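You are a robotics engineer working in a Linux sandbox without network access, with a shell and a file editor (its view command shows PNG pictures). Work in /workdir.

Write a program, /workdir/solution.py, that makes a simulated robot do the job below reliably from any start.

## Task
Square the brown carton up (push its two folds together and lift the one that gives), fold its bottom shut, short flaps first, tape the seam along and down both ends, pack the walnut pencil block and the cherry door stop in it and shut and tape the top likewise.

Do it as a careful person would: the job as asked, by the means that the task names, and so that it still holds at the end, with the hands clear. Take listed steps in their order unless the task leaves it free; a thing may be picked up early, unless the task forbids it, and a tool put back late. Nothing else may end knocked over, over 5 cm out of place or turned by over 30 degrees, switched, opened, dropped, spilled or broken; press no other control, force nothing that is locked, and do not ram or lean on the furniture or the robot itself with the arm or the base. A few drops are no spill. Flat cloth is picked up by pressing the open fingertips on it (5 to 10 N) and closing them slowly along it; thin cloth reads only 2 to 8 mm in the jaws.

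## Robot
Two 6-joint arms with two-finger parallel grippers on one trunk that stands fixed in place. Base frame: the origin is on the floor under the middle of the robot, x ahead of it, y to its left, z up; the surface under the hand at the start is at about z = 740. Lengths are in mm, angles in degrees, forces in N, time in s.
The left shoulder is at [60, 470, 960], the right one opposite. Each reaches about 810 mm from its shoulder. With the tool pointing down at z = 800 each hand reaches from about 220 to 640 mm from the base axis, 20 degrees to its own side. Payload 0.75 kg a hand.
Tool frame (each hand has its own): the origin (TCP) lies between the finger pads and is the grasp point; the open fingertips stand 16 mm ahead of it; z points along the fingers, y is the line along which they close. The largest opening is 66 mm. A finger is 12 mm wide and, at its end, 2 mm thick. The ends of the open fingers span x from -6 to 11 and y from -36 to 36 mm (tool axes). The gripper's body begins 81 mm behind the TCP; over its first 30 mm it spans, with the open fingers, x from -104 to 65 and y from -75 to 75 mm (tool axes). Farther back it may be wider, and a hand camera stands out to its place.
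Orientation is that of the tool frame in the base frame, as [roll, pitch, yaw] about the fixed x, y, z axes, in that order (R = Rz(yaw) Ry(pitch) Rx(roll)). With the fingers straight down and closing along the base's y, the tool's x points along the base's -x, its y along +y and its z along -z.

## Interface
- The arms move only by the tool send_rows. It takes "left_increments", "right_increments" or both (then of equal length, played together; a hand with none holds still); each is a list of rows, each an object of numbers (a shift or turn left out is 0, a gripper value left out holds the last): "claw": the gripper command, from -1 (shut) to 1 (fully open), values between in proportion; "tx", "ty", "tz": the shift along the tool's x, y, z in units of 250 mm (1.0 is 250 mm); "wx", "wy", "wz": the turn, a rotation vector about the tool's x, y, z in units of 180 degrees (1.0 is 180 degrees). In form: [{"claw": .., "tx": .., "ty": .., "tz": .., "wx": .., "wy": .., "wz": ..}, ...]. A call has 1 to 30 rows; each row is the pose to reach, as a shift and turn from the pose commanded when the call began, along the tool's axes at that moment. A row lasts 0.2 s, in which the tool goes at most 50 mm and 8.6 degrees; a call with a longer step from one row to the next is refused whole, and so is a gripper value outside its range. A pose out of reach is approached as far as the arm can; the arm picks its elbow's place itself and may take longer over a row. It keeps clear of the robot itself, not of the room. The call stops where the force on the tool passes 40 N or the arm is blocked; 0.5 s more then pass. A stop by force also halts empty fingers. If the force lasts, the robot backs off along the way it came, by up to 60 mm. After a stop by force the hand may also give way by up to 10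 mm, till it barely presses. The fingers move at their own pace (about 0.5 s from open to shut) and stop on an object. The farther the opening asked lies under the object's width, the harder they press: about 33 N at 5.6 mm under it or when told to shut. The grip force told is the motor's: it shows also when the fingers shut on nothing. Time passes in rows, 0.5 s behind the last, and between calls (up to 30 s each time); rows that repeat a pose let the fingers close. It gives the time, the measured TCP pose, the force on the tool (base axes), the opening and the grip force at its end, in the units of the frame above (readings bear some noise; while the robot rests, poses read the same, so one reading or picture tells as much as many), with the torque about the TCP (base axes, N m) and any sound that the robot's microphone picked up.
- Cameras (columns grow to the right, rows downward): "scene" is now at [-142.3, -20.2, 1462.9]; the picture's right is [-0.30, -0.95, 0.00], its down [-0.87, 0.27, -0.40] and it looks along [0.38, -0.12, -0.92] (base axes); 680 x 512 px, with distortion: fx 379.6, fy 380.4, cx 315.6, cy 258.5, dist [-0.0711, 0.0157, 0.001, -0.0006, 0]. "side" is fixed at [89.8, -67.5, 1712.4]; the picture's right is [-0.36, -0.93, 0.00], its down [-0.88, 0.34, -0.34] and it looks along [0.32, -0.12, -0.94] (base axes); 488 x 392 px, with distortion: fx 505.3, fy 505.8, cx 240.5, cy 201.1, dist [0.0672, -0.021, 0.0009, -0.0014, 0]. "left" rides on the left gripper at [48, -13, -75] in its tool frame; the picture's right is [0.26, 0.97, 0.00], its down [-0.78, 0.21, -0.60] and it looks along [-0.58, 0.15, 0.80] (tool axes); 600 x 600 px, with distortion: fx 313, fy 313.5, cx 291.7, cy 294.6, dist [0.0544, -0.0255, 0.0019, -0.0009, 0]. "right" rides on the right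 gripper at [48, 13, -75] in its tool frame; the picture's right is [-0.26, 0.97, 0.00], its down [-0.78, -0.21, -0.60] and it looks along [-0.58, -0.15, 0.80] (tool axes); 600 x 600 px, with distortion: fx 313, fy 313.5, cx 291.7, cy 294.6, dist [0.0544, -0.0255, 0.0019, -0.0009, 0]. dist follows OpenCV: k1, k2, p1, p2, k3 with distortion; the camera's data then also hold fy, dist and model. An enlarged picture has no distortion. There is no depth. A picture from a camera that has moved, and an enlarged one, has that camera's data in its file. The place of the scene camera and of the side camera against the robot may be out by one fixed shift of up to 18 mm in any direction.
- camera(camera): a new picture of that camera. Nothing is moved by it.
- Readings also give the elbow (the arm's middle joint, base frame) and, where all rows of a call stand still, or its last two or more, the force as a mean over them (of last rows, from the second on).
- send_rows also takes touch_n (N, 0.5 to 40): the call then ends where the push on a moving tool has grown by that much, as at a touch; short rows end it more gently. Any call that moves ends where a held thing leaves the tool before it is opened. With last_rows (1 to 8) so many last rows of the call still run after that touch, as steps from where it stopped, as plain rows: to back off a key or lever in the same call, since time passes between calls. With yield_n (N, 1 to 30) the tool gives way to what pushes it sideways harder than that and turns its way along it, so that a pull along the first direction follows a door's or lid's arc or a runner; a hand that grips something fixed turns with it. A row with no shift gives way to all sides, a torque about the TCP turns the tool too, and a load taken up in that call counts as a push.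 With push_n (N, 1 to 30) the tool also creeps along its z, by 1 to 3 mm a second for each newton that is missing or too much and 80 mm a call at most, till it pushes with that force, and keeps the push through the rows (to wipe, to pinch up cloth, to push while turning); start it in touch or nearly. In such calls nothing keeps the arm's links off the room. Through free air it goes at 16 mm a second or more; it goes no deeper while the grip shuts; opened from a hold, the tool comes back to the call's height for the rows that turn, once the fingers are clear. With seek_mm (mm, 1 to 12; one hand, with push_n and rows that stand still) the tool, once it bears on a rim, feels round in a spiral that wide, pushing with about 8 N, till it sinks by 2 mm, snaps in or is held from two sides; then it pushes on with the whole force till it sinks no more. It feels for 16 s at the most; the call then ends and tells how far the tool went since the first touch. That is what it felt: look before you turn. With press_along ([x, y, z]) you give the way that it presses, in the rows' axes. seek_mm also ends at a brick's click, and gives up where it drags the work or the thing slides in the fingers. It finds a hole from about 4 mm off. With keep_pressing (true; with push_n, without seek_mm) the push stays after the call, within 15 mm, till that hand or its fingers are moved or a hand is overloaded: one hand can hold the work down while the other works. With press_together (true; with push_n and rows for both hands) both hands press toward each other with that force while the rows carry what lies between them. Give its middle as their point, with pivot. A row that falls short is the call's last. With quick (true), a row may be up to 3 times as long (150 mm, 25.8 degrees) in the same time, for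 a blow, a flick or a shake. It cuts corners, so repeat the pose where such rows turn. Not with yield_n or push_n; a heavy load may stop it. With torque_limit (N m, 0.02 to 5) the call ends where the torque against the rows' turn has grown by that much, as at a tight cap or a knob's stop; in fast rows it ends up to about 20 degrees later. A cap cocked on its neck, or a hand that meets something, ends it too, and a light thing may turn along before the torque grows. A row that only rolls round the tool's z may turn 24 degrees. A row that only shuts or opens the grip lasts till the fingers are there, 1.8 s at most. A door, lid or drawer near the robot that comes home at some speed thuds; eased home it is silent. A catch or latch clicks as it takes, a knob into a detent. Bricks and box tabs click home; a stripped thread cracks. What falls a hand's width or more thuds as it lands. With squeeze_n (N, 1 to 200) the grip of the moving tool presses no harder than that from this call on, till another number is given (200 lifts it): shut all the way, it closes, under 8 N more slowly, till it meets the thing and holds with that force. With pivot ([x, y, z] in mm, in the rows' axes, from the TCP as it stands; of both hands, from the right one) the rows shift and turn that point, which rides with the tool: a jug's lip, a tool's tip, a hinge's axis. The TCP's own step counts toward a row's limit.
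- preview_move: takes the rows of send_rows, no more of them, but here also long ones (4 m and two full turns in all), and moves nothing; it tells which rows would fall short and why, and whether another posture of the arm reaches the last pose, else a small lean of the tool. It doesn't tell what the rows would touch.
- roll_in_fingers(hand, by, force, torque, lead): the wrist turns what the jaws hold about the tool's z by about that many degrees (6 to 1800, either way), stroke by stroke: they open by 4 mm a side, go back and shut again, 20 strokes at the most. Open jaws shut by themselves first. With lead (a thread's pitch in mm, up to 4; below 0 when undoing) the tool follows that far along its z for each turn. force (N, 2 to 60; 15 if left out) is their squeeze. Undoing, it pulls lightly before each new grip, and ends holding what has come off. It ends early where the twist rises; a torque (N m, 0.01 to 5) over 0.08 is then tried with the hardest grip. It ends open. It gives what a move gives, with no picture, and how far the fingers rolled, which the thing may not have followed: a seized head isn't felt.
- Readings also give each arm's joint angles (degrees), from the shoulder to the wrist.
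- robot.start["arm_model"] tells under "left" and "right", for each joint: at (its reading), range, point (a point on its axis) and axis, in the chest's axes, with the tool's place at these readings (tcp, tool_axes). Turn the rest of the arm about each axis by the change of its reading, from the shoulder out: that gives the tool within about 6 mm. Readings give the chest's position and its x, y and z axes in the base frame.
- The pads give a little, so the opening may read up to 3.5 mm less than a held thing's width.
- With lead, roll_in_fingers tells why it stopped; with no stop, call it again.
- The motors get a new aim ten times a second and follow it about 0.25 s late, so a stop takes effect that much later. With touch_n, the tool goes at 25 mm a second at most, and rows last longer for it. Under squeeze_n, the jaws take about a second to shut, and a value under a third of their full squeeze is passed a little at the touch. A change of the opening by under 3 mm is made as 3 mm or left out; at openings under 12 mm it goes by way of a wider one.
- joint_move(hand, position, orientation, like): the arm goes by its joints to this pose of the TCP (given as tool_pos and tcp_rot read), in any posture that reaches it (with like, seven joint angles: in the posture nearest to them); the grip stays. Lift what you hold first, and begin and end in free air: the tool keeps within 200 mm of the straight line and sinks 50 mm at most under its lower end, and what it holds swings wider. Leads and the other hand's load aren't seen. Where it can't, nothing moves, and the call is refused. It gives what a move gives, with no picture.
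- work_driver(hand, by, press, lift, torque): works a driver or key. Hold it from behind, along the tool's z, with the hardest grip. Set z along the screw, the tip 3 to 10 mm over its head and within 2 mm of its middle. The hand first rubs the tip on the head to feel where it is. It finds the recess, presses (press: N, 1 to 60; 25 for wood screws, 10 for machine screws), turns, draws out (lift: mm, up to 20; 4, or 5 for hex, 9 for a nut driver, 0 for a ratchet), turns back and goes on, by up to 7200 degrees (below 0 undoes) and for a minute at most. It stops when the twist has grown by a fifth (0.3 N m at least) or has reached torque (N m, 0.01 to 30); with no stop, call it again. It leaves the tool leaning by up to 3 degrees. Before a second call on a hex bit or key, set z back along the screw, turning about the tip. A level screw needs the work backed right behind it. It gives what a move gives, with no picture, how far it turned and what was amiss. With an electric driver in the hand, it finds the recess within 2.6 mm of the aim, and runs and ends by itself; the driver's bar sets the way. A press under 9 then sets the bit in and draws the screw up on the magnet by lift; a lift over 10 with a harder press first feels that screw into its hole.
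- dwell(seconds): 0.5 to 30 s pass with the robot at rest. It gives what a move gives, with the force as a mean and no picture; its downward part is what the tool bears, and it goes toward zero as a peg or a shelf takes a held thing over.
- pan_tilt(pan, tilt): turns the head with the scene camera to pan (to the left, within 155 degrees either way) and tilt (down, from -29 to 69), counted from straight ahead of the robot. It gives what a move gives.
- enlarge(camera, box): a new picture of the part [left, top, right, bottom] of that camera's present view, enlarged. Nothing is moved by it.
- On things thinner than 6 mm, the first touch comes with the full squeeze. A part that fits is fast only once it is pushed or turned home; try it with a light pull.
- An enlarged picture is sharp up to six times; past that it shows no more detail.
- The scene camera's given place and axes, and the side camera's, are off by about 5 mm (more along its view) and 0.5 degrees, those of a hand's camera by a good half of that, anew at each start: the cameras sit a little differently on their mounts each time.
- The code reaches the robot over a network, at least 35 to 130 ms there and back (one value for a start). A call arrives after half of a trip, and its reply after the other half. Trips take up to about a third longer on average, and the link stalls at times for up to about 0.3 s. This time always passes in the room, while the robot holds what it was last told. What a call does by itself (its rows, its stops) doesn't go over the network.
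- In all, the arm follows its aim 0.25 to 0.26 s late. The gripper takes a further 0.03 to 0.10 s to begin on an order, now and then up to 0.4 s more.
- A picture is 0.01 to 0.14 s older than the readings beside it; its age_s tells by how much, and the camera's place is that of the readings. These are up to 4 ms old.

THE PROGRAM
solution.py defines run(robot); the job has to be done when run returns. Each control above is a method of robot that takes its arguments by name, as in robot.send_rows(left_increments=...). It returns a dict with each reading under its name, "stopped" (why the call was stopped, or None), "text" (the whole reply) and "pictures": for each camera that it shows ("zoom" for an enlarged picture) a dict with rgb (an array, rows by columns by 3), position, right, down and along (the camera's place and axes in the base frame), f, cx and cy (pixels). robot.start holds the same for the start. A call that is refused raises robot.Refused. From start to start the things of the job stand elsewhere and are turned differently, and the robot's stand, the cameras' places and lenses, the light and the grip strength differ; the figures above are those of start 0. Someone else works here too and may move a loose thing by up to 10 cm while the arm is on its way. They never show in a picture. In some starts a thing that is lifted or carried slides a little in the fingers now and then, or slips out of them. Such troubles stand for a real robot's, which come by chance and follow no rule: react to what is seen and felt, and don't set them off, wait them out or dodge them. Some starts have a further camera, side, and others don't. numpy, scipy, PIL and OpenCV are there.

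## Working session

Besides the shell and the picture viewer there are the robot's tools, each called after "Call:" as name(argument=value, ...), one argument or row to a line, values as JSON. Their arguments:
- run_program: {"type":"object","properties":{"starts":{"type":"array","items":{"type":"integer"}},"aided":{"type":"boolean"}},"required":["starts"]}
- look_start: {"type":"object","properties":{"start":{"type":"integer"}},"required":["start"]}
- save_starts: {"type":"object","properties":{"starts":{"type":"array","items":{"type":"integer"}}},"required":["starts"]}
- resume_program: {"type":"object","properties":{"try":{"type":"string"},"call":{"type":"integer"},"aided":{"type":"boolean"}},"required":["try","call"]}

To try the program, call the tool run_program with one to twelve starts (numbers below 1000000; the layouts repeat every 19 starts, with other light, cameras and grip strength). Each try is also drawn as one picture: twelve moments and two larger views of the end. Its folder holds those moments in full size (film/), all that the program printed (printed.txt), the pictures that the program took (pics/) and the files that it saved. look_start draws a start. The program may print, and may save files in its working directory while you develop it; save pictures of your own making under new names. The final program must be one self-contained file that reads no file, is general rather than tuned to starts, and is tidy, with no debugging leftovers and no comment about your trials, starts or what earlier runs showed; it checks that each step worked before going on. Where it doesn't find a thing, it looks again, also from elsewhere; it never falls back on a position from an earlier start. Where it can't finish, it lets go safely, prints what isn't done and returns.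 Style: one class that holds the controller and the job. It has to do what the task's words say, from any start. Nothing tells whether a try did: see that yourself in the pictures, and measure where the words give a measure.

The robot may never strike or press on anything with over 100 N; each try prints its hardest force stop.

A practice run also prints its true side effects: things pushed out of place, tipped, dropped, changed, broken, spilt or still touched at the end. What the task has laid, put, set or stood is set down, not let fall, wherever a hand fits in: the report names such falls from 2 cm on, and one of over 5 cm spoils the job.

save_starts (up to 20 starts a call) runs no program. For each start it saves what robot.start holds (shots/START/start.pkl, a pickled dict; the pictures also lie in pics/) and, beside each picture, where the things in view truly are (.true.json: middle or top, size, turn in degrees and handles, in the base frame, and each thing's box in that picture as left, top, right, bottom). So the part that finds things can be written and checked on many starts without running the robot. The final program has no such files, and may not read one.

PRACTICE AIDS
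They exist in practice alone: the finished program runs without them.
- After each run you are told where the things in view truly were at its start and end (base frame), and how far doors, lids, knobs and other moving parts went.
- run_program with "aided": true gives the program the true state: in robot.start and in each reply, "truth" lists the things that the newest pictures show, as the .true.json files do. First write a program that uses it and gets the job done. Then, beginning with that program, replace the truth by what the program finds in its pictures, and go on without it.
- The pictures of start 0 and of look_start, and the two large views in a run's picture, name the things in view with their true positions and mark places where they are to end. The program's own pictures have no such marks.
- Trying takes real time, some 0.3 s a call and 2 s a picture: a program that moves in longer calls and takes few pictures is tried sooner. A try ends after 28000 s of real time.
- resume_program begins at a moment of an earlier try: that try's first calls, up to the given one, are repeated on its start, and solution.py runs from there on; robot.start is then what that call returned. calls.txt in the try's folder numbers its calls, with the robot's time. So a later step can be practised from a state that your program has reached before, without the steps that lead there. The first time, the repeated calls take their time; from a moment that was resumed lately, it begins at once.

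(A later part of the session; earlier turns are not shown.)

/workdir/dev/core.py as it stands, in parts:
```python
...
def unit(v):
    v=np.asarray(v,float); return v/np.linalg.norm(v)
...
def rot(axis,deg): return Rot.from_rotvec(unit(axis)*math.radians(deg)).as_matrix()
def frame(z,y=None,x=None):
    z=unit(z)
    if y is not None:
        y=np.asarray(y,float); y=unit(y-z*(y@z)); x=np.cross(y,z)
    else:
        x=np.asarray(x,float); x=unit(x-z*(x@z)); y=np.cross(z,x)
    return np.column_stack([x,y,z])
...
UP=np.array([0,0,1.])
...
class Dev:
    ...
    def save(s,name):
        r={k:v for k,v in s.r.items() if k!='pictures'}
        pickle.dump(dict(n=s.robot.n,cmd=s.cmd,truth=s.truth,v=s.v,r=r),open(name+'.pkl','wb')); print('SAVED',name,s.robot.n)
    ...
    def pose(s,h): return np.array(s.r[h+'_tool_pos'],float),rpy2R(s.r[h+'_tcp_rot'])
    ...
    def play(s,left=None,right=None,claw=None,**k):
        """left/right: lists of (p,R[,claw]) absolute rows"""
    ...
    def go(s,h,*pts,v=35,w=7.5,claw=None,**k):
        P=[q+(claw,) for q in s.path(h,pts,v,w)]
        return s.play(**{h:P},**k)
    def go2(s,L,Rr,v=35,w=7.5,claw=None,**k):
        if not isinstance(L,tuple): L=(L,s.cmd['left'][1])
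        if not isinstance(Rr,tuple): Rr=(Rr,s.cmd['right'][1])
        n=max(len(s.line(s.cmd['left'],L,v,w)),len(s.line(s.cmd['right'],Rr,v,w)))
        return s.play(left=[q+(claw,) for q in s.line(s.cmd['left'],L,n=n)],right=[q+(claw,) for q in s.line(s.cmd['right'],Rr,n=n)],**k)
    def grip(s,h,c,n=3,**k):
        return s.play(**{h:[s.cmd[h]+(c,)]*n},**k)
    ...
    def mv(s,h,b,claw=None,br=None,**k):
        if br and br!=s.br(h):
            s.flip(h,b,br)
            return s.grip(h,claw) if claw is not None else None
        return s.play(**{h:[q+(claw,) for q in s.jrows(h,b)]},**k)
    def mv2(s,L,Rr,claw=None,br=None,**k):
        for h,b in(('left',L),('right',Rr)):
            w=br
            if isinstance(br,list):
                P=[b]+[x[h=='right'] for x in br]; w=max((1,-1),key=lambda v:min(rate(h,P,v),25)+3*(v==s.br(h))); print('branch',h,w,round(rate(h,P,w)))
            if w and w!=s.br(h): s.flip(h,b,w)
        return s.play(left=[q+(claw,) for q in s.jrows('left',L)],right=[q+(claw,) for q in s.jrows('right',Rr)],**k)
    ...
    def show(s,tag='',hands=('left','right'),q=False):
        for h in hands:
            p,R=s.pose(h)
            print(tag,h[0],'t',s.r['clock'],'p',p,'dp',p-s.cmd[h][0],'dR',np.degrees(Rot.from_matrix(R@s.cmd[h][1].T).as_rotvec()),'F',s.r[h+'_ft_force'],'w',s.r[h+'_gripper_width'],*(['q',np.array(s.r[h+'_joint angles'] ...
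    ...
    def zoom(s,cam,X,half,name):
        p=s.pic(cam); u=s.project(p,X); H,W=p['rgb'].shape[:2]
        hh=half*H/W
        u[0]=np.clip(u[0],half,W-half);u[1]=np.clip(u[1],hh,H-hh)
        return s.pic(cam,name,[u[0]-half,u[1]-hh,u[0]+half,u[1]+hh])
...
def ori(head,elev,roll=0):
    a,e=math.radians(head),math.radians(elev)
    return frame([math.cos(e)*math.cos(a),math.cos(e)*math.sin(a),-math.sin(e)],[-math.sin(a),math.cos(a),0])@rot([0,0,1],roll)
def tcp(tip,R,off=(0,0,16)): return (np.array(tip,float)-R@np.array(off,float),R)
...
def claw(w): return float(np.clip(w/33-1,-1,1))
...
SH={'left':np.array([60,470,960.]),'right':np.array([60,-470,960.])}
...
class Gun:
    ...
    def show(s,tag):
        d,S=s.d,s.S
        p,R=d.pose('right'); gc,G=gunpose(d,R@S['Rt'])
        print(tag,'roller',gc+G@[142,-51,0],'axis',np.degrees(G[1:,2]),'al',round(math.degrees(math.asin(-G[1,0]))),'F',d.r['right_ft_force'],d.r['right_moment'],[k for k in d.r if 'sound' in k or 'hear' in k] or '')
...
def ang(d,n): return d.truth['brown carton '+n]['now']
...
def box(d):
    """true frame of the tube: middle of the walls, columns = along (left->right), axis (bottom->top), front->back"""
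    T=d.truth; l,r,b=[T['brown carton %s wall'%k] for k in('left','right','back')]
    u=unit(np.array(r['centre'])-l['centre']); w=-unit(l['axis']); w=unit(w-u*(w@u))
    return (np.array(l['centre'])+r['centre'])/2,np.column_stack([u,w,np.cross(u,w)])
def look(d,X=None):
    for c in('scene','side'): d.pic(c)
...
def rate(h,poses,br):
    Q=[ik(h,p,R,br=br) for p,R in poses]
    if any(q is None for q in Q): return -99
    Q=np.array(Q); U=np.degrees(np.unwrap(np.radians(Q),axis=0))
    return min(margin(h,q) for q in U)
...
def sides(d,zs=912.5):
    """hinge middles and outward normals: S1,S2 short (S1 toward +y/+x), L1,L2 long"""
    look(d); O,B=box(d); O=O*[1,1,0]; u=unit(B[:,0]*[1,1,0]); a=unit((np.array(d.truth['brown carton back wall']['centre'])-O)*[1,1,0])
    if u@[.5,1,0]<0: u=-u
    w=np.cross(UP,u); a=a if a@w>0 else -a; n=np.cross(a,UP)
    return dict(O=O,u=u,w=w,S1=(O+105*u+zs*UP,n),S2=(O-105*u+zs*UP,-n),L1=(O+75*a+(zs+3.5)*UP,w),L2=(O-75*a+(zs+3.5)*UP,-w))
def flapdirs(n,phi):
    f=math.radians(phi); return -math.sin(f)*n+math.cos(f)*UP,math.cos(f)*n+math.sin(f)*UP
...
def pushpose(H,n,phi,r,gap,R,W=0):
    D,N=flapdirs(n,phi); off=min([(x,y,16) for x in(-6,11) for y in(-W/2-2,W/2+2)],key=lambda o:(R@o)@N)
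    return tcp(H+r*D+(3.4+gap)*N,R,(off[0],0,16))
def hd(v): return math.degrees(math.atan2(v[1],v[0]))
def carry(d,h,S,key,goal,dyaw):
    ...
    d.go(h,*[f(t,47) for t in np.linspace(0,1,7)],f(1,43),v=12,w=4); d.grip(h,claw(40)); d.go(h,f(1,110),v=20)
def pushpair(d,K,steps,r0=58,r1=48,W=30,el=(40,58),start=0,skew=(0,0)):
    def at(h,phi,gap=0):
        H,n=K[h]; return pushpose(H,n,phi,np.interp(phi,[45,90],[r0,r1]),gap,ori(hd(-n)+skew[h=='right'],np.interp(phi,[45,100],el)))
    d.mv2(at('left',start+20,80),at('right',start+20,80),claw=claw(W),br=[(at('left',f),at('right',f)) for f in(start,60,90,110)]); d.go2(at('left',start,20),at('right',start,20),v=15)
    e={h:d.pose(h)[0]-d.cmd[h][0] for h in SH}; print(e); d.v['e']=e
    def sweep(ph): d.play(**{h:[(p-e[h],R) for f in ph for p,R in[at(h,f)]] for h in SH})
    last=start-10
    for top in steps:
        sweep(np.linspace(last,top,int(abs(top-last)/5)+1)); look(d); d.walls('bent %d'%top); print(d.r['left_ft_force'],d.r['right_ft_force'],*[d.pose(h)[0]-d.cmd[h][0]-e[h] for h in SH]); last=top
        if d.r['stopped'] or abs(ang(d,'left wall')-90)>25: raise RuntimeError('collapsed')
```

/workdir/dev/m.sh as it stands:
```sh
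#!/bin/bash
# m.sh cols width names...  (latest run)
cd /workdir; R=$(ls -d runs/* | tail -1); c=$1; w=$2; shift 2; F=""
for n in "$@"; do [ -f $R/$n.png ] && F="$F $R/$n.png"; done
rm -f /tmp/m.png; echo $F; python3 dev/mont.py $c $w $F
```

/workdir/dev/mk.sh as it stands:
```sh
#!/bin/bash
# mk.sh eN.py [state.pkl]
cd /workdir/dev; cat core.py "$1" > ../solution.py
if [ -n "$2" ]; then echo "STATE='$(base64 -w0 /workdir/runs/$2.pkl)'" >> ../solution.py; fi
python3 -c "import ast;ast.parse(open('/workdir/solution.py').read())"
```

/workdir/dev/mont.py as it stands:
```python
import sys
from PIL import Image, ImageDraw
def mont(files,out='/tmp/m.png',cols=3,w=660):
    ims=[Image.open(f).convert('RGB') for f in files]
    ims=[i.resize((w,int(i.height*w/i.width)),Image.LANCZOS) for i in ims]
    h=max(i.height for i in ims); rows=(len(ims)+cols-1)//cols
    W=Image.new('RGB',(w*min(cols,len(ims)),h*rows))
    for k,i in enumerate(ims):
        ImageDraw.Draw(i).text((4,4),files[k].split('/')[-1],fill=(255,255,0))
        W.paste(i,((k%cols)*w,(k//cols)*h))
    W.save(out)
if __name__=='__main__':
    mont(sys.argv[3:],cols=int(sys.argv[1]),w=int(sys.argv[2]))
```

Call:
resume_program(
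  try="036_start15",
  call=187,
  aided=true,
)

```text
start 15: the program crashed; ended at 277 s after 27 calls; force stops 0; side effects: order back bottom is still touched; order front bottom is still touched; picture: runs/037_start15/film.png
truly, at the start (base frame, mm): brown carton middle [445.0, -130.0, 742.0], turned -90.0 degrees; walnut pencil block middle [553.0, 168.0, 759.0], turned -99.0 degrees; brown carton inside top [400.0, -130.0, 818.0], turned -90.0 degrees; cherry door stop middle [381.0, 168.0, 757.0], turned 78.0 degrees; brown carton left bottom flap middle [360.0, -100.0, 748.0], turned to 0.0 degrees (shut 90.0, open 0.0); brown carton front bottom flap middle [356.0, -130.0, 742.0], turned to 0.0 degrees (shut 90.0, open 0.0); brown carton left wall middle [445.0, -100.0, 748.0], turned to 2.0 degrees (shut 90.0, open 0.0); brown carton back bottom flap middle [356.0, -280.0, 751.0], turned to 0.0 degrees (shut 90.0, open 0.0); brown carton back wall middle [445.0, -280.0, 751.0], turned to 178.0 degrees (shut 90.0, open 0.0); brown carton right bottom flap middle [360.0, -310.0, 744.0], turned to -0.0 degrees (shut 90.0, open 0.0); brown carton left top flap middle [530.0, -100.0, 748.0], turned to 0.0 degrees (shut 90.0, open 0.0); brown carton front top flap middle [534.0, -130.0, 742.0], turned to 0.0 degrees (shut 90.0, open 0.0); brown carton right wall middle [445.0, -310.0, 744.0], turned to 2.0 degrees (shut 90.0, open 0.0); brown carton back top flap middle [534.0, -280.0, 751.0], turned to 0.0 degrees (shut 90.0, open 0.0); red tape gun middle [465.0, -480.0, 769.0], turned 0.0 degrees; carton leaflet middle [745.0, -130.0, 873.0], turned -90.0 degrees
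truly, at the end (base frame, mm): brown carton middle [419.0, -142.0, 866.0], turned -24.0 degrees; walnut pencil block middle [553.0, 168.0, 759.0], turned -99.0 degrees; brown carton inside top [450.0, -71.0, 911.0], turned -24.0 degrees; cherry door stop middle [385.0, 168.0, 757.0], turned 80.0 degrees; brown carton front bottom flap middle [420.0, -139.0, 955.0], turned to 5.0 degrees (shut 90.0, open 0.0); brown carton back bottom flap middle [480.0, -3.0, 955.0], turned to 3.7 degrees (shut 90.0, open 0.0); brown carton back wall middle [481.0, -1.0, 866.0], turned to 90.1 degrees (shut 90.0, open 0.0); brown carton right bottom flap middle [518.0, -101.0, 932.0], turned to 59.9 degrees (shut 90.0, open 0.0); brown carton left bottom flap middle [382.0, -42.0, 933.0], turned to 59.1 degrees (shut 90.0, open 0.0); brown carton right wall middle [548.0, -114.0, 866.0], turned to 89.9 degrees (shut 90.0, open 0.0); brown carton left wall middle [352.0, -28.0, 866.0], turned to 89.9 degrees (shut 90.0, open 0.0); brown carton front top flap middle [419.0, -142.0, 778.0], turned to -0.2 degrees (shut 90.0, open 0.0); brown carton back top flap middle [481.0, -2.0, 778.0], turned to 1.4 degrees (shut 90.0, open 0.0); brown carton right top flap middle [548.0, -115.0, 782.0], turned to 0.0 degrees (shut 90.0, open 0.0); brown carton left top flap middle [352.0, -28.0, 782.0], turned to -1.2 degrees (shut 90.0, open 0.0); carton leaflet middle [745.0, -130.0, 873.0], turned -90.0 degrees
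truly, parts that move: brown carton left bottom flap turns from 90 (shut) to 0 (open) degrees: 0 at the start, 0 to 105 on the way, 59.1 at the end; brown carton front bottom flap turns from 90 (shut) to 0 (open) degrees: 0 at the start, -4.6 to 11.8 on the way, 5 at the end; brown carton left wall turns from 90 (shut) to 0 (open) degrees: 2 at the start, 2 to 89.9 on the way, 89.9 at the end; brown carton back bottom flap turns from 90 (shut) to 0 (open) degrees: 0 at the start, -6.5 to 5.2 on the way, 3.7 at the end; brown carton back wall turns from 90 (shut) to 0 (open) degrees: 178 at the start, 90.1 to 178 on the way, 90.1 at the end; brown carton right bottom flap turns from 90 (shut) to 0 (open) degrees: -0 at the start, -0 to 106.5 on the way, 59.9 at the end; brown carton left top flap turns from 90 (shut) to 0 (open) degrees: 0 at the start, -1.2 to 0 on the way, -1.2 at the end; brown carton front top flap turns from 90 (shut) to 0 (open) degrees: 0 at the start, -2.1 to 3.3 on the way, -0.2 at the end
carry 0 1 1 23.0
pinched r t 256.4 p [ 321.6 -138.5  974.3] dp [2.  1.  5.9] dR [ 0.6 -0.5  0.3] F [1.4, 0.0, 9.0] w 2.4
 t 265.1 C [377.0, -160.0, 866.0] -27.0 90 W [87, 87] B [59, 60, 1, -1] T [-1, 0, 0, 1]
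SAVED yawed 200
branch left 1 24
branch right 1 26
{'left': array([-0.1,  2.3, -5.1]), 'right': array([-3.3, -1.6, -0.3])}
bent 10 t 271.8 C [394.0, -161.0, 866.0] -23.0 90 W [90, 90] B [59, 60, 5, 5] T [-1, 0, 0, 1]
[-2.2, 5.1, 1.4] [-3.5, -4.1, -0.3] [ 8.1  9.3 -6.5] [ 3.2 -3.4  0.9]
bent 20 t 273.2 C [407.0, -160.0, 866.0] -21.0 90 W [90, 90] B [59, 60, 5, 5] T [-1, 0, 0, 1]
[-0.8, 11.1, 1.4] [-5.5, -11.0, 0.1] [21.4 20.2 -4.7] [ 7.9 -9.8 -1. ]
bent 30 t 274.6 C [413.0, -156.0, 866.0] -21.0 90 W [90, 90] B [59, 60, 5, 5] T [-1, 0, 0, 2]
[0.0, 14.8, 2.7] [-7.9, -14.3, 1.4] [35.2 31.4 -5.4] [ 11.6 -16.1  -2.3]
STOP stopped in row 4 (left hand): the arm was blocked (hand on something outside); the command
bent 45 t 276.5 C [419.0, -142.0, 866.0] -24.0 90 W [90, 90] B [59, 60, 5, 4] T [-1, 0, 0, 1]
[-3.1, 3.4, -0.2] [0.5, 1.3, 0.1] [ 0.1 -2.3  5.1] [3.3 1.6 0.3]
Traceback (most recent call last):
  File "solution.py", line 434, in run
    pushpair(d,K,(10,20,30,45,60,75,90,100),r0=60,r1=42,skew=(22,10),el=(38,48)); d.zoom('scene',S['O']+UP*900,90,'lg'); d.save('longs')
    ~~~~~~~~^^^^^^^^^^^^^^^^^^^^^^^^^^^^^^^^^^^^^^^^^^^^^^^^^^^^^^^^^^^^^^^^^^^^
  File "solution.py", line 428, in pushpair
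    if d.r['stopped'] or abs(ang(d,'left wall')-90)>25: raise RuntimeError('collapsed')
                                                        ^^^^^^^^^^^^^^^^^^^^^^^^^^^^^^^
RuntimeError: collapsed
```

```bash
cd /workdir/dev; cat >> core.py <<'EOF'
def seam(d,z=916):
    """P(s,t,z): s toward the near end, t toward the left side (flap A)"""
    look(d); O,B=box(d); O=O*[1,1,0]; u=unit(B[:,0]*[1,1,0]); u=u if u[0]<0 else -u; w=np.cross(u,UP)
    return (lambda s,t,h:O+s*u+t*w+(z+h)*UP),u,w
def arc(r,phi,half,th=3.4,z0=0):
    f=math.radians(phi); return half-r*math.sin(f)+th*math.cos(f),z0+r*math.cos(f)+th*math.sin(f)
def settle(d,h,goal,n=2,mask=(1,1,1),v=10):
    for i in range(n):
        e=(goal[0]-d.pose(h)[0])*mask
        if np.abs(e).max()<1.2: break
        d.go(h,(d.cmd[h][0]+np.clip(e,-15,15),goal[1]),v=v)
    return d.cmd[h][0]-goal[0]
def rep(d,tag):
    look(d); T=d.truth; O,B=box(d)
    print(tag,'t',d.r['clock'],O,round(hd(B[:,0])),'W',round(ang(d,'left wall')),*[[round(ang(d,'%s %s flap'%(w,e))) for w in('left','right','front','back')] for e in('bottom','top')],*[np.array(d.r[h+'_ft_force']).round() for h in SH],*[(d.pose(h)[0]-d.cmd[h][0]).round() for h in SH],d.r['right_gripper_width'])
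EOF
cat > e22.py <<'EOF'
def run(robot):
    d=Dev(robot); P,u,w=seam(d); RL=ori(hd(-u)-8,45); oL=(-6,0,16); RV=frame(-UP,x=w); oV=(2.5,0,16)
    def S1(phi,gap=0):
        s,z=arc(38,phi,105,3.4+gap,-3.5); return tcp(P(s,0,z),RL,oL)
    V=lambda s,z:tcp(P(s,-25,z),RV,oV)
    d.mv('right',V(-14,110),claw=1); d.mv('left',S1(60,90),claw=-1,br=max((1,-1),key=lambda b:rate('left',[S1(60,90),S1(100)],b)))
    d.go2(S1(60,20),V(-14,65),v=15); eL=settle(d,'left',S1(60,20)); eR=settle(d,'right',V(-14,65))
    L=lambda q:(q[0]+eL,q[1]); Q=lambda q:(q[0]+eR,q[1])
    d.go2(L(S1(85)),Q(V(-14,35)),v=6); d.go2(L(S1(110)),Q(V(-8,12)),v=6); rep(d,'S1')
    d.go('right',Q(V(-2,-8)),Q(V(0,-18)),v=6); rep(d,'hold'); d.zoom('scene',P(0,0,0),90,'a')
    d.go('left',L(S1(60,30)),v=15); rep(d,'left off'); d.save('hold')
    def A(phi,gap=0,r=62):
        t,z=arc(r,phi,75,3.4+gap); return tcp(P(62,t+2,z),RL,oL)
    d.go('left',tcp(P(135,40,70),RL,oL),tcp(P(135,105,62),RL,oL),A(0,30),v=20); eL=settle(d,'left',A(0,30)); d.go('left',L(A(0)),v=8); last=0
    for top in(20,45,70,90,100):
        d.go('left',*[L(A(f,0,np.interp(f,[45,90],[62,52]))) for f in np.linspace(last,top,6)],v=8); last=top; rep(d,'A%d'%top)
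        if top==45: d.zoom('scene',P(0,0,0),90,'b')
        if top>40 and max(ang(d,'back bottom flap'),ang(d,'front bottom flap'))<12: return
    d.go('left',d.cmd['left'][0]-UP*4); d.go('right',Q(V(0,100)),v=15); rep(d,'out'); d.zoom('scene',P(0,0,0),90,'c'); d.save('A')
    RB=ori(hd(w),48)
    def B(phi,gap=0,r=62):
        t,z=arc(r,phi,75,3.4+gap); return tcp(P(0,-t,z),RB,oL)
    d.go('right',d.cmd['right'][0]-w*80+UP*10); d.mv('right',B(20,70),claw=-1); d.go('right',B(0,25),v=15); eR=settle(d,'right',B(0,25)); d.go('right',Q(B(0)),v=8); last=0
    for top in(20,45,70,90,100):
        d.go('right',*[Q(B(f,0,np.interp(f,[45,90],[62,45]))) for f in np.linspace(last,top,6)],v=8); last=top; rep(d,'B%d'%top)
    d.zoom('scene',P(0,0,0),90,'d'); d.save('B')
EOF
./mk.sh e22.py 037_start15/yawed; python3 dry.py 15 xx
```

```text
dry ok
```

Call:
resume_program(
  try="037_start15",
  call=200,
  aided=true,
)

```text
start 15: the program ran to its end; ended at 300 s after 33 calls; force stops 0; side effects: order left bottom is still touched; order right bottom is still touched; order back bottom is still touched; picture: runs/038_start15/film.png
truly, at the start (base frame, mm): brown carton middle [445.0, -130.0, 742.0], turned -90.0 degrees; walnut pencil block middle [553.0, 168.0, 759.0], turned -99.0 degrees; brown carton inside top [400.0, -130.0, 818.0], turned -90.0 degrees; cherry door stop middle [381.0, 168.0, 757.0], turned 78.0 degrees; brown carton left bottom flap middle [360.0, -100.0, 748.0], turned to 0.0 degrees (shut 90.0, open 0.0); brown carton front bottom flap middle [356.0, -130.0, 742.0], turned to 0.0 degrees (shut 90.0, open 0.0); brown carton left wall middle [445.0, -100.0, 748.0], turned to 2.0 degrees (shut 90.0, open 0.0); brown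 carton back bottom flap middle [356.0, -280.0, 751.0], turned to 0.0 degrees (shut 90.0, open 0.0); brown carton back wall middle [445.0, -280.0, 751.0], turned to 178.0 degrees (shut 90.0, open 0.0); brown carton right bottom flap middle [360.0, -310.0, 744.0], turned to -0.0 degrees (shut 90.0, open 0.0); brown carton left top flap middle [530.0, -100.0, 748.0], turned to 0.0 degrees (shut 90.0, open 0.0); brown carton front top flap middle [534.0, -130.0, 742.0], turned to 0.0 degrees (shut 90.0, open 0.0); brown carton right wall middle [445.0, -310.0, 744.0], turned to 2.0 degrees (shut 90.0, open 0.0); brown carton back top flap middle [534.0, -280.0, 751.0], turned to 0.0 degrees (shut 90.0, open 0.0); red tape gun middle [465.0, -480.0, 769.0], turned 0.0 degrees; carton leaflet middle [745.0, -130.0, 873.0], turned -90.0 degrees
truly, at the end (base frame, mm): brown carton middle [383.0, -179.0, 866.0], turned -22.0 degrees; walnut pencil block middle [553.0, 168.0, 759.0], turned -99.0 degrees; brown carton inside top [412.0, -108.0, 911.0], turned -22.0 degrees; cherry door stop middle [385.0, 168.0, 757.0], turned 80.0 degrees; brown carton left bottom flap middle [351.0, -85.0, 910.0], turned to 95.6 degrees (shut 90.0, open 0.0); brown carton front bottom flap middle [383.0, -179.0, 955.0], turned to 0.6 degrees (shut 90.0, open 0.0); brown carton right bottom flap middle [479.0, -134.0, 911.0], turned to 93.1 degrees (shut 90.0, open 0.0); brown carton back bottom flap middle [445.0, -46.0, 955.0], turned to 10.4 degrees (shut 90.0, open 0.0); brown carton back wall middle [447.0, -40.0, 866.0], turned to 92.6 degrees (shut 90.0, open 0.0); brown carton left wall middle [316.0, -69.0, 866.0], turned to 87.4 degrees (shut 90.0, open 0.0); brown carton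 right wall middle [514.0, -150.0, 866.0], turned to 87.4 degrees (shut 90.0, open 0.0); brown carton front top flap middle [384.0, -178.0, 778.0], turned to 2.3 degrees (shut 90.0, open 0.0); brown carton back top flap middle [447.0, -39.0, 778.0], turned to -0.4 degrees (shut 90.0, open 0.0); brown carton left top flap middle [316.0, -69.0, 782.0], turned to -1.2 degrees (shut 90.0, open 0.0); brown carton right top flap middle [514.0, -150.0, 782.0], turned to 0.0 degrees (shut 90.0, open 0.0); carton leaflet middle [745.0, -130.0, 873.0], turned -90.0 degrees
truly, parts that move: brown carton left bottom flap turns from 90 (shut) to 0 (open) degrees: 0 at the start, 0 to 115.3 on the way, 95.6 at the end; brown carton front bottom flap turns from 90 (shut) to 0 (open) degrees: 0 at the start, -0.9 to 2.1 on the way, 0.6 at the end; brown carton left wall turns from 90 (shut) to 0 (open) degrees: 2 at the start, 2 to 87.9 on the way, 87.4 at the end; brown carton back bottom flap turns from 90 (shut) to 0 (open) degrees: 0 at the start, -1.5 to 10.4 on the way, 10.4 at the end; brown carton back wall turns from 90 (shut) to 0 (open) degrees: 178 at the start, 92.1 to 178 on the way, 92.6 at the end; brown carton right bottom flap turns from 90 (shut) to 0 (open) degrees: -0 at the start, -0 to 93.4 on the way, 93.1 at the end; brown carton left top flap turns from 90 (shut) to 0 (open) degrees: 0 at the start, -1.2 to 0 on the way, -1.2 at the end; brown carton front top flap turns from 90 (shut) to 0 (open) degrees: 0 at the start, 0 to 2.3 on the way, 2.3 at the end
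S1 t 285.6 [416.5 -96.  866. ] -27 W 87 [114, 74, 1, -1] [-1, 0, 1, 0] [ 2. -2.  5.] [3. 4. 0.] [ 3. -0.  2.] [ 3.  1. -5.] 66.0
hold t 287.6 [416.  -96.5 866. ] -27 W 87 [115, 93, 1, -1] [-1, 0, 1, 0] [ 1. -2.  6.] [2. 1. 3.] [ 3. -0.  1.] [ 6. -2.  0.] 66.0
left off t 289.9 [416.  -96.5 866. ] -27 W 87 [95, 93, 1, -1] [-1, 0, 1, 0] [ 2. -3. -2.] [2. 1. 3.] [  0.   1. -21.] [ 5. -2.  0.] 65.9
SAVED hold 222
A20 t 297.3 [416. -97. 866.] -27 W 87 [95, 93, 1, 8] [-1, 0, 1, 0] [-3.  8.  1.] [ 2. -0.  3.] [ 4.  7. -8.] [ 5. -2.  0.] 66.0
A45 t 299.3 [ 415.  -109.5  866. ] -22 W 87 [96, 93, 1, 10] [-1, 0, 2, 0] [-2.  8.  3.] [ 0. -0.  2.] [ 8.  9. -6.] [ 6. -3.  0.] 66.0
```

```bash
cd /workdir/dev; ./m.sh 2 560 a b c d
```

```text
runs/038_start15/a.png runs/038_start15/b.png
```

View /tmp/m.png

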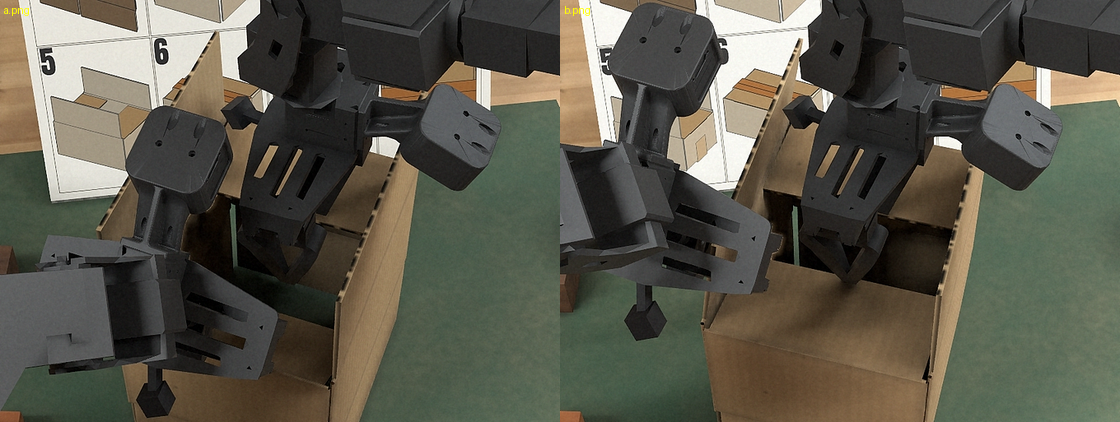

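```bash
cd /workdir/dev; python3 - <<'EOF'
s=open('core.py').read()
a=s.index('def pushpair'); b=s.index('def seam')
s=s[:a]+'''def pushpair(d,K,steps,r=((45,90),(58,48)),W=30,el=((45,100),(40,58)),start=0,skew=(0,0)):
    def at(h,phi,gap=0):
        H,n=K[h]; return pushpose(H,n,phi,np.interp(phi,*r),gap,ori(hd(-n)+skew[h=='right'],np.interp(phi,*el)))
    d.mv2(at('left',start,90),at('right',start,90),claw=claw(W),br=[(at('left',f),at('right',f)) for f in(start,60,90,max(steps))]); d.go2(at('left',start,20),at('right',start,20),v=15)
    e={h:d.pose(h)[0]-d.cmd[h][0] for h in SH}; print(e); d.v['e']=e
    def sweep(ph): d.play(**{h:[(p-e[h],R) for f in ph for p,R in[at(h,f)]] for h in SH})
    last=start-10
    for top in steps:
        sweep(np.linspace(last,top,int(abs(top-last)/5)+1)); rep(d,'bent %d'%top); last=top
        if d.r['stopped'] or abs(ang(d,'left wall')-90)>25: raise RuntimeError('collapsed')
    return at
'''+s[b:]
open('core.py','w').write(s)
EOF
cat > e23.py <<'EOF'
def run(robot):
    d=Dev(robot); S=sides(d); K={'left':S['S1'],'right':S['S2']}
    at=pushpair(d,K,(100,120,135,150,165,120,70),r=((60,110),(48,36)),W=20,el=((100,135),(42,57)),start=60)
    d.go2(at('left',45,70),at('right',45,70)); rep(d,'rest'); d.zoom('scene',S['O']+UP*900,90,'a'); d.save('over')
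    if min(ang(d,'left bottom flap'),ang(d,'right bottom flap'))<80: return
    d.mv('left',tcp([330,250,1000],ori(-70,45))); S=sides(d); carry(d,'right',S,'L1',(410,-90),155-hd(S['u'])); d.go('right',d.cmd['right'][0]+[-30,-70,10]); S=sides(d); d.save('yawed')
    if abs(S['u'][1])>.9: S['L1']=(np.array([442,-22,916.]),rot(UP,65)[:,0]); S['L2']=(np.array([378,-158,916.]),-rot(UP,65)[:,0])
    K={'left':S['L1'],'right':S['L2']}
    if K['left'][1][1]<0: K={'left':S['L2'],'right':S['L1']}
    pushpair(d,K,(20,45,70,90,100),r=((45,90),(62,45)),skew=(22,10),el=((45,100),(38,48))); d.zoom('scene',S['O']+UP*900,90,'b'); d.save('longs')
EOF
./mk.sh e23.py 036_start15/shorts; python3 dry.py 15 branch
```

```text
dry ok
branch left 1 24
branch right 1 39
```

Call:
resume_program(
  try="036_start15",
  call=187,
  aided=true,
)

```text
start 15: the program crashed; ended at 298 s after 54 calls; force stops 0; side effects: order back bottom is still touched; order front bottom is still touched; picture: runs/039_start15/film.png
truly, at the start (base frame, mm): brown carton middle [445.0, -130.0, 742.0], turned -90.0 degrees; walnut pencil block middle [553.0, 168.0, 759.0], turned -99.0 degrees; brown carton inside top [400.0, -130.0, 818.0], turned -90.0 degrees; cherry door stop middle [381.0, 168.0, 757.0], turned 78.0 degrees; brown carton left bottom flap middle [360.0, -100.0, 748.0], turned to 0.0 degrees (shut 90.0, open 0.0); brown carton front bottom flap middle [356.0, -130.0, 742.0], turned to 0.0 degrees (shut 90.0, open 0.0); brown carton left wall middle [445.0, -100.0, 748.0], turned to 2.0 degrees (shut 90.0, open 0.0); brown carton back bottom flap middle [356.0, -280.0, 751.0], turned to 0.0 degrees (shut 90.0, open 0.0); brown carton back wall middle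 [445.0, -280.0, 751.0], turned to 178.0 degrees (shut 90.0, open 0.0); brown carton right bottom flap middle [360.0, -310.0, 744.0], turned to -0.0 degrees (shut 90.0, open 0.0); brown carton left top flap middle [530.0, -100.0, 748.0], turned to 0.0 degrees (shut 90.0, open 0.0); brown carton front top flap middle [534.0, -130.0, 742.0], turned to 0.0 degrees (shut 90.0, open 0.0); brown carton right wall middle [445.0, -310.0, 744.0], turned to 2.0 degrees (shut 90.0, open 0.0); brown carton back top flap middle [534.0, -280.0, 751.0], turned to 0.0 degrees (shut 90.0, open 0.0); red tape gun middle [465.0, -480.0, 769.0], turned 0.0 degrees; carton leaflet middle [745.0, -130.0, 873.0], turned -90.0 degrees
truly, at the end (base frame, mm): brown carton middle [408.0, -131.0, 866.0], turned -26.0 degrees; walnut pencil block middle [553.0, 168.0, 759.0], turned -99.0 degrees; brown carton inside top [441.0, -62.0, 911.0], turned -26.0 degrees; cherry door stop middle [385.0, 168.0, 757.0], turned 80.0 degrees; brown carton front bottom flap middle [410.0, -127.0, 955.0], turned to 6.9 degrees (shut 90.0, open 0.0); brown carton back bottom flap middle [476.0, 1.0, 955.0], turned to 7.2 degrees (shut 90.0, open 0.0); brown carton right bottom flap middle [505.0, -93.0, 920.0], turned to 80.2 degrees (shut 90.0, open 0.0); brown carton back wall middle [478.0, 6.0, 866.0], turned to 91.2 degrees (shut 90.0, open 0.0); brown carton left bottom flap middle [380.0, -33.0, 922.0], turned to 77.0 degrees (shut 90.0, open 0.0); brown carton right wall middle [539.0, -110.0, 866.0], turned to 88.8 degrees (shut 90.0, open 0.0); brown carton left wall middle [347.0, -16.0, 866.0], turned to 88.8 degrees (shut 90.0, open 0.0); brown carton front top flap middle [407.0, -132.0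, 778.0], turned to -1.2 degrees (shut 90.0, open 0.0); brown carton back top flap middle [477.0, 5.0, 778.0], turned to 1.3 degrees (shut 90.0, open 0.0); brown carton right top flap middle [539.0, -110.0, 782.0], turned to 0.0 degrees (shut 90.0, open 0.0); brown carton left top flap middle [346.0, -15.0, 782.0], turned to -1.2 degrees (shut 90.0, open 0.0); carton leaflet middle [745.0, -130.0, 873.0], turned -90.0 degrees
truly, parts that move: brown carton left bottom flap turns from 90 (shut) to 0 (open) degrees: 0 at the start, 0 to 136.3 on the way, 77 at the end; brown carton front bottom flap turns from 90 (shut) to 0 (open) degrees: 0 at the start, -0.8 to 12.8 on the way, 6.9 at the end; brown carton left wall turns from 90 (shut) to 0 (open) degrees: 2 at the start, 2 to 89.9 on the way, 88.8 at the end; brown carton back bottom flap turns from 90 (shut) to 0 (open) degrees: 0 at the start, -1.5 to 12.7 on the way, 7.2 at the end; brown carton back wall turns from 90 (shut) to 0 (open) degrees: 178 at the start, 90 to 178 on the way, 91.2 at the end; brown carton right bottom flap turns from 90 (shut) to 0 (open) degrees: -0 at the start, -0 to 136.9 on the way, 80.2 at the end; brown carton left top flap turns from 90 (shut) to 0 (open) degrees: 0 at the start, -1.2 to 0 on the way, -1.2 at the end; brown carton front top flap turns from 90 (shut) to 0 (open) degrees: 0 at the start, -1.2 to 2.5 on the way, -1.2 at the end
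-148.5  866. ] -95 W 88 [103, 119, 2, -2] [-1, 0, 2, 0] [-4.  3.  3.] [-3. -1.  4.] [-3.  0. -3.] [-2.  3.  5.] 20.4
bent 135 t 256.9 [ 397.  -147.5  866. ] -95 W 87 [109, 134, 2, -1] [-1, 0, 1, 1] [-3.  2.  7.] [-4. -5.  6.] [-3. -3.  2.] [1. 0. 5.] 20.3
bent 150 t 258.5 [ 397.  -146.5  866. ] -95 W 87 [132, 137, 2, -1] [-1, 0, 1, 1] [ 2. -5.  4.] [1. 3. 4.] [-8. -5. -6.] [1. 7. 8.] 20.3
bent 165 t 260.1 [ 395.  -146.5  866. ] -95 W 87 [136, 137, 2, -1] [-1, 0, 2, -1] [  5. -13.   6.] [ 1.  7. 12.] [-13. -12.  -5.] [-0. 16. 12.] 20.4
bent 120 t 263.1 [ 395.  -145.5  866. ] -96 W 87 [126, 124, 2, -1] [-1, 0, 1, 0] [ 4. -6.  1.] [0. 2. 0.] [ -7.  -2. -22.] [1. 4. 1.] 20.4
bent 70 t 266.1 [ 395.  -145.5  866. ] -96 W 87 [91, 90, 2, -1] [-1, 0, 1, 0] [ 2. -1. -2.] [ 0. -0. -1.] [ -2.   1. -30.] [-2.  0. -6.] 20.4
rest t 267.4 [ 395.  -145.5  866. ] -96 W 88 [86, 80, 2, -1] [-1, 0, 1, 0] [ 4. -4. -0.] [ 0.  0. -2.] [  3.  -0. -23.] [-1.  2. -7.] 20.4
SAVED over 217
carry 0 1 1 23.0
pinched r t 277.3 p [ 318.4 -135.5  972.2] dp [-0.2  1.   4.1] dR [ 0.5 -0.3  0.3] F [-2.1, -0.9, 5.5] w 2.4
SAVED yawed 230
branch left 1 24
branch right 1 26
{'left': array([-3.9,  2.1, -9.6]), 'right': array([-2.7, -0.9,  0.9])}
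bent 20 t 293.5 [424. -88. 866.] -22 W 90 [76, 80, 11, 9] [-1, 0, 1, 1] [-2.  8.  1.] [-4. -6.  2.] [ 16.  17. -11.] [ 3. -7.  0.] 30.4
bent 45 t 295.5 [434.  -72.5 866. ] -22 W 90 [77, 80, 13, 13] [-1, 0, 0, 10] [ 3. 18.  3.] [ -9. -20.   4.] [60. 51. -8.] [ 17. -27.  -2.] 30.2
STOP stopped in row 5 (left hand): the arm was blocked (hand on something outside); the command
bent 70 t 297.3 [443. -63. 866.] -26 W 89 [77, 80, 7, 7] [-1, 0, -1, 1] [-2.  4. -0.] [ 1. -1.  1.] [0. 0. 0.] [0. 0. 0.] 30.4
Traceback (most recent call last):
  File "solution.py", line 454, in run
    pushpair(d,K,(20,45,70,90,100),r=((45,90),(62,45)),skew=(22,10),el=((45,100),(38,48))); d.zoom('scene',S['O']+UP*900,90,'b'); d.save('longs')
    ~~~~~~~~^^^^^^^^^^^^^^^^^^^^^^^^^^^^^^^^^^^^^^^^^^^^^^^^^^^^^^^^^^^^^^^^^^^^^^^^^^^^^^
  File "solution.py", line 428, in pushpair
    if d.r['stopped'] or abs(ang(d,'left wall')-90)>25: raise RuntimeError('collapsed')
                                                        ^^^^^^^^^^^^^^^^^^^^^^^^^^^^^^^
RuntimeError: collapsed
```

```bash
cd /workdir/dev; cat > e24.py <<'EOF'
def run(robot):
    d=Dev(robot); P,u,w=seam(d); RL=ori(hd(-u)-8,45); oL=(-6,0,16); g=math.radians(30)
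    def A(phi,back=0):
        D,N=flapdirs(w,phi); z=-u*math.cos(g)-D*math.sin(g)
        return tcp(P(72,75,0)+38*D+1.7*N-z*back,frame(z,x=-D),(2.5,0,16))
    print('rate',[rate('left',[A(0,70),A(0),A(35),A(70),A(35,70)],b) for b in(1,-1)],d.br('left'))
    br=max((1,-1),key=lambda b:rate('left',[A(0,70),A(0),A(35),A(70),A(35,70)],b))
    d.go('left',tcp(P(150,10,80),RL,oL)); d.mv('left',A(0,75),claw=claw(50),br=br); e=settle(d,'left',A(0,75)); L=lambda q:(q[0]+e,q[1])
    d.go('left',L(A(0)),v=12); d.zoom('scene',P(0,0,0),90,'a'); d.grip('left',-1,n=4); d.show('pinch',['left']); last=0
    for top in(25,50,72):
        d.play(left=[L(A(f)) for f in np.linspace(last,top,8)]); last=top; rep(d,'A%d'%top)
    d.zoom('scene',P(0,0,0),90,'b')
    d.go('right',d.cmd['right'][0]+UP*120-w*10,v=20); rep(d,'out')
    d.play(left=[L(A(f)) for f in np.linspace(72,40,8)]); d.grip('left',claw(24)); d.go('left',L(A(40,75)),v=15); rep(d,'free'); d.save('A')
    P,u,w=seam(d); RB=ori(hd(w),48); RL=ori(hd(-u)-25,45)
    def F(sg,phi,gap=0):
        t,z=arc(np.interp(phi,[45,90],[62,48]),phi,75,3.4+gap); return tcp(P(45 if sg>0 else 25,sg*t,z),RL if sg>0 else RB,(11,0,16))
    d.go('left',tcp(P(120,90,95),RL,oL),claw=-1); d.go('right',d.cmd['right'][0]-w*90)
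    d.mv2(F(1,35,40),F(-1,20,70),claw=-1); d.go2(F(1,35,20),F(-1,0,20),v=15); e={'left':settle(d,'left',F(1,35,20)),'right':settle(d,'right',F(-1,0,20))}
    L=lambda q:(q[0]+e['left'],q[1]); Q=lambda q:(q[0]+e['right'],q[1]); d.go2(L(F(1,35)),Q(F(-1,0)),v=8); la,lb=35,0
    for a,b in((60,25),(85,50),(100,75),(105,95),(105,105)):
        d.play(left=[L(F(1,f)) for f in np.linspace(la,a,6)],right=[Q(F(-1,f)) for f in np.linspace(lb,b,6)]); la,lb=a,b; rep(d,'AB%d'%b)
        if d.r['stopped']: return
    d.zoom('scene',P(0,0,0),90,'c'); d.save('AB')
EOF
./mk.sh e24.py 038_start15/hold; python3 dry.py 15 rate
```

```text
dry ok
rate [np.float64(23.622846563096275), np.float64(23.622846563096275)] 1
```

Call:
resume_program(
  try="038_start15",
  call=222,
  aided=true,
)

```text
start 15: the program ran to its end; ended at 338 s after 55 calls; force stops 0; side effects: order back bottom is still touched; order front bottom is still touched; picture: runs/040_start15/film.png
truly, at the start (base frame, mm): brown carton middle [445.0, -130.0, 742.0], turned -90.0 degrees; walnut pencil block middle [553.0, 168.0, 759.0], turned -99.0 degrees; brown carton inside top [400.0, -130.0, 818.0], turned -90.0 degrees; cherry door stop middle [381.0, 168.0, 757.0], turned 78.0 degrees; brown carton left bottom flap middle [360.0, -100.0, 748.0], turned to 0.0 degrees (shut 90.0, open 0.0); brown carton front bottom flap middle [356.0, -130.0, 742.0], turned to 0.0 degrees (shut 90.0, open 0.0); brown carton left wall middle [445.0, -100.0, 748.0], turned to 2.0 degrees (shut 90.0, open 0.0); brown carton back bottom flap middle [356.0, -280.0, 751.0], turned to 0.0 degrees (shut 90.0, open 0.0); brown carton back wall middle [445.0, -280.0, 751.0], turned to 178.0 degrees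 (shut 90.0, open 0.0); brown carton right bottom flap middle [360.0, -310.0, 744.0], turned to -0.0 degrees (shut 90.0, open 0.0); brown carton left top flap middle [530.0, -100.0, 748.0], turned to 0.0 degrees (shut 90.0, open 0.0); brown carton front top flap middle [534.0, -130.0, 742.0], turned to 0.0 degrees (shut 90.0, open 0.0); brown carton right wall middle [445.0, -310.0, 744.0], turned to 2.0 degrees (shut 90.0, open 0.0); brown carton back top flap middle [534.0, -280.0, 751.0], turned to 0.0 degrees (shut 90.0, open 0.0); red tape gun middle [465.0, -480.0, 769.0], turned 0.0 degrees; carton leaflet middle [745.0, -130.0, 873.0], turned -90.0 degrees
truly, at the end (base frame, mm): brown carton middle [408.0, -134.0, 866.0], turned -24.0 degrees; walnut pencil block middle [553.0, 168.0, 759.0], turned -99.0 degrees; brown carton inside top [439.0, -64.0, 911.0], turned -24.0 degrees; cherry door stop middle [385.0, 168.0, 757.0], turned 80.0 degrees; brown carton front bottom flap middle [424.0, -99.0, 920.0], turned to 85.3 degrees (shut 90.0, open 0.0); brown carton left bottom flap middle [376.0, -35.0, 913.0], turned to 89.7 degrees (shut 90.0, open 0.0); brown carton back bottom flap middle [454.0, -28.0, 917.0], turned to 90.0 degrees (shut 90.0, open 0.0); brown carton back wall middle [469.0, 7.0, 866.0], turned to 89.7 degrees (shut 90.0, open 0.0); brown carton left wall middle [341.0, -20.0, 866.0], turned to 90.3 degrees (shut 90.0, open 0.0); brown carton right bottom flap middle [502.0, -91.0, 913.0], turned to 89.7 degrees (shut 90.0, open 0.0); brown carton right wall middle [537.0, -106.0, 866.0], turned to 90.3 degrees (shut 90.0, open 0.0); brown carton left top flap middle [340.0, -20.0, 781.0], turned to -1.2 degrees (shut 90.0, open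 0.0); brown carton front top flap middle [410.0, -130.0, 778.0], turned to 5.5 degrees (shut 90.0, open 0.0); brown carton back top flap middle [469.0, 8.0, 778.0], turned to -0.4 degrees (shut 90.0, open 0.0); brown carton right top flap middle [537.0, -106.0, 781.0], turned to 0.0 degrees (shut 90.0, open 0.0); carton leaflet middle [745.0, -130.0, 873.0], turned -90.0 degrees
truly, parts that move: brown carton left bottom flap turns from 90 (shut) to 0 (open) degrees: 0 at the start, 0 to 115.3 on the way, 89.7 at the end; brown carton front bottom flap turns from 90 (shut) to 0 (open) degrees: 0 at the start, 0 to 85.3 on the way, 85.3 at the end; brown carton left wall turns from 90 (shut) to 0 (open) degrees: 2 at the start, 2 to 90.3 on the way, 90.3 at the end; brown carton back bottom flap turns from 90 (shut) to 0 (open) degrees: 0 at the start, -1.4 to 90 on the way, 90 at the end; brown carton back wall turns from 90 (shut) to 0 (open) degrees: 178 at the start, 89.7 to 178 on the way, 89.7 at the end; brown carton right bottom flap turns from 90 (shut) to 0 (open) degrees: -0 at the start, -0 to 94 on the way, 89.7 at the end; brown carton left top flap turns from 90 (shut) to 0 (open) degrees: 0 at the start, -1.2 to 0 on the way, -1.2 at the end; brown carton front top flap turns from 90 (shut) to 0 (open) degrees: 0 at the start, -2.8 to 5.5 on the way, 5.5 at the end
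rate [np.float64(23.622846563096275), np.float64(23.622846563096275)] 1
pinch l t 298.6 p [371.    7.8 974.4] dp [-6.5 -1.8 -8.8] dR [ 1.5  0.3 -0.9] F [-2.2, 2.1, 0.1] w 3.2
A25 t 300.8 [415.5 -86.5 867. ] -29 W 89 [96, 94, 1, 19] [-1, 0, -1, 0] [-2.  3.  1.] [1. 1. 4.] [-7. -2. -7.] [1. 2. 0.] 66.0
A50 t 303.1 [415.  -84.5 867. ] -29 W 89 [95, 93, 1, 44] [-1, 0, -2, 0] [-2.  1.  1.] [2. 1. 3.] [-9. -3. -9.] [1. 3. 0.] 66.0
A72 t 305.6 [415.5 -82.5 868. ] -29 W 89 [96, 94, 1, 65] [-1, 0, -3, 0] [-2.  1.  0.] [1. 2. 3.] [-10.  -5. -10.] [1. 3. 0.] 66.0
out t 308.2 [424.5 -76.  869. ] -28 W 89 [88, 88, 1, 66] [-1, 0, -3, 0] [-0.  1.  1.] [ 1.  0. -1.] [-3. -0. -9.] [  1.   1. -13.] 66.0
free t 313.7 [424.5 -78.  866. ] -28 W 89 [84, 86, 1, 34] [-1, 0, 1, 0] [ 0. -5. -2.] [ 1.  1. -1.] [  1.  -2. -18.] [  1.   1. -10.] 66.0
SAVED A 251
AB25 t 329.4 [440.  -61.5 867. ] -24 W 89 [87, 88, 15, 58] [-1, 0, 1, 2] [0. 4. 2.] [-4. -8.  1.] [14. 11. -5.] [ 1. -7. -1.] 0.0
AB50 t 331.4 [443. -57. 866.] -24 W 89 [89, 89, 34, 78] [-1, 0, 0, 5] [3. 2. 6.] [-5. -6.  4.] [13.  9.  2.] [ 3. -5.  4.] 0.0
AB75 t 333.5 [442.5 -58.  866. ] -24 W 90 [90, 90, 54, 89] [-1, 0, 1, 4] [ 4. -1.  5.] [ 1. -1.  9.] [11.  6.  5.] [ 6.  1. 15.] 0.0
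AB95 t 335.5 [440. -62. 866.] -24 W 90 [90, 90, 73, 90] [-1, 0, 4, 1] [ 2. -1.  7.] [3. 3. 8.] [8. 2. 7.] [ 7.  3. 18.] 0.0
AB105 t 337.5 [439. -63. 866.] -24 W 90 [90, 90, 85, 90] [-1, 0, 6, 0] [ 2. -2.  8.] [4. 2. 6.] [6. 1. 7.] [ 7.  4. 16.] 0.0
SAVED AB 277
```

```bash
cd /workdir/dev; ./m.sh 3 450 a b c d
```

```text
runs/040_start15/a.png runs/040_start15/b.png runs/040_start15/c.png
```

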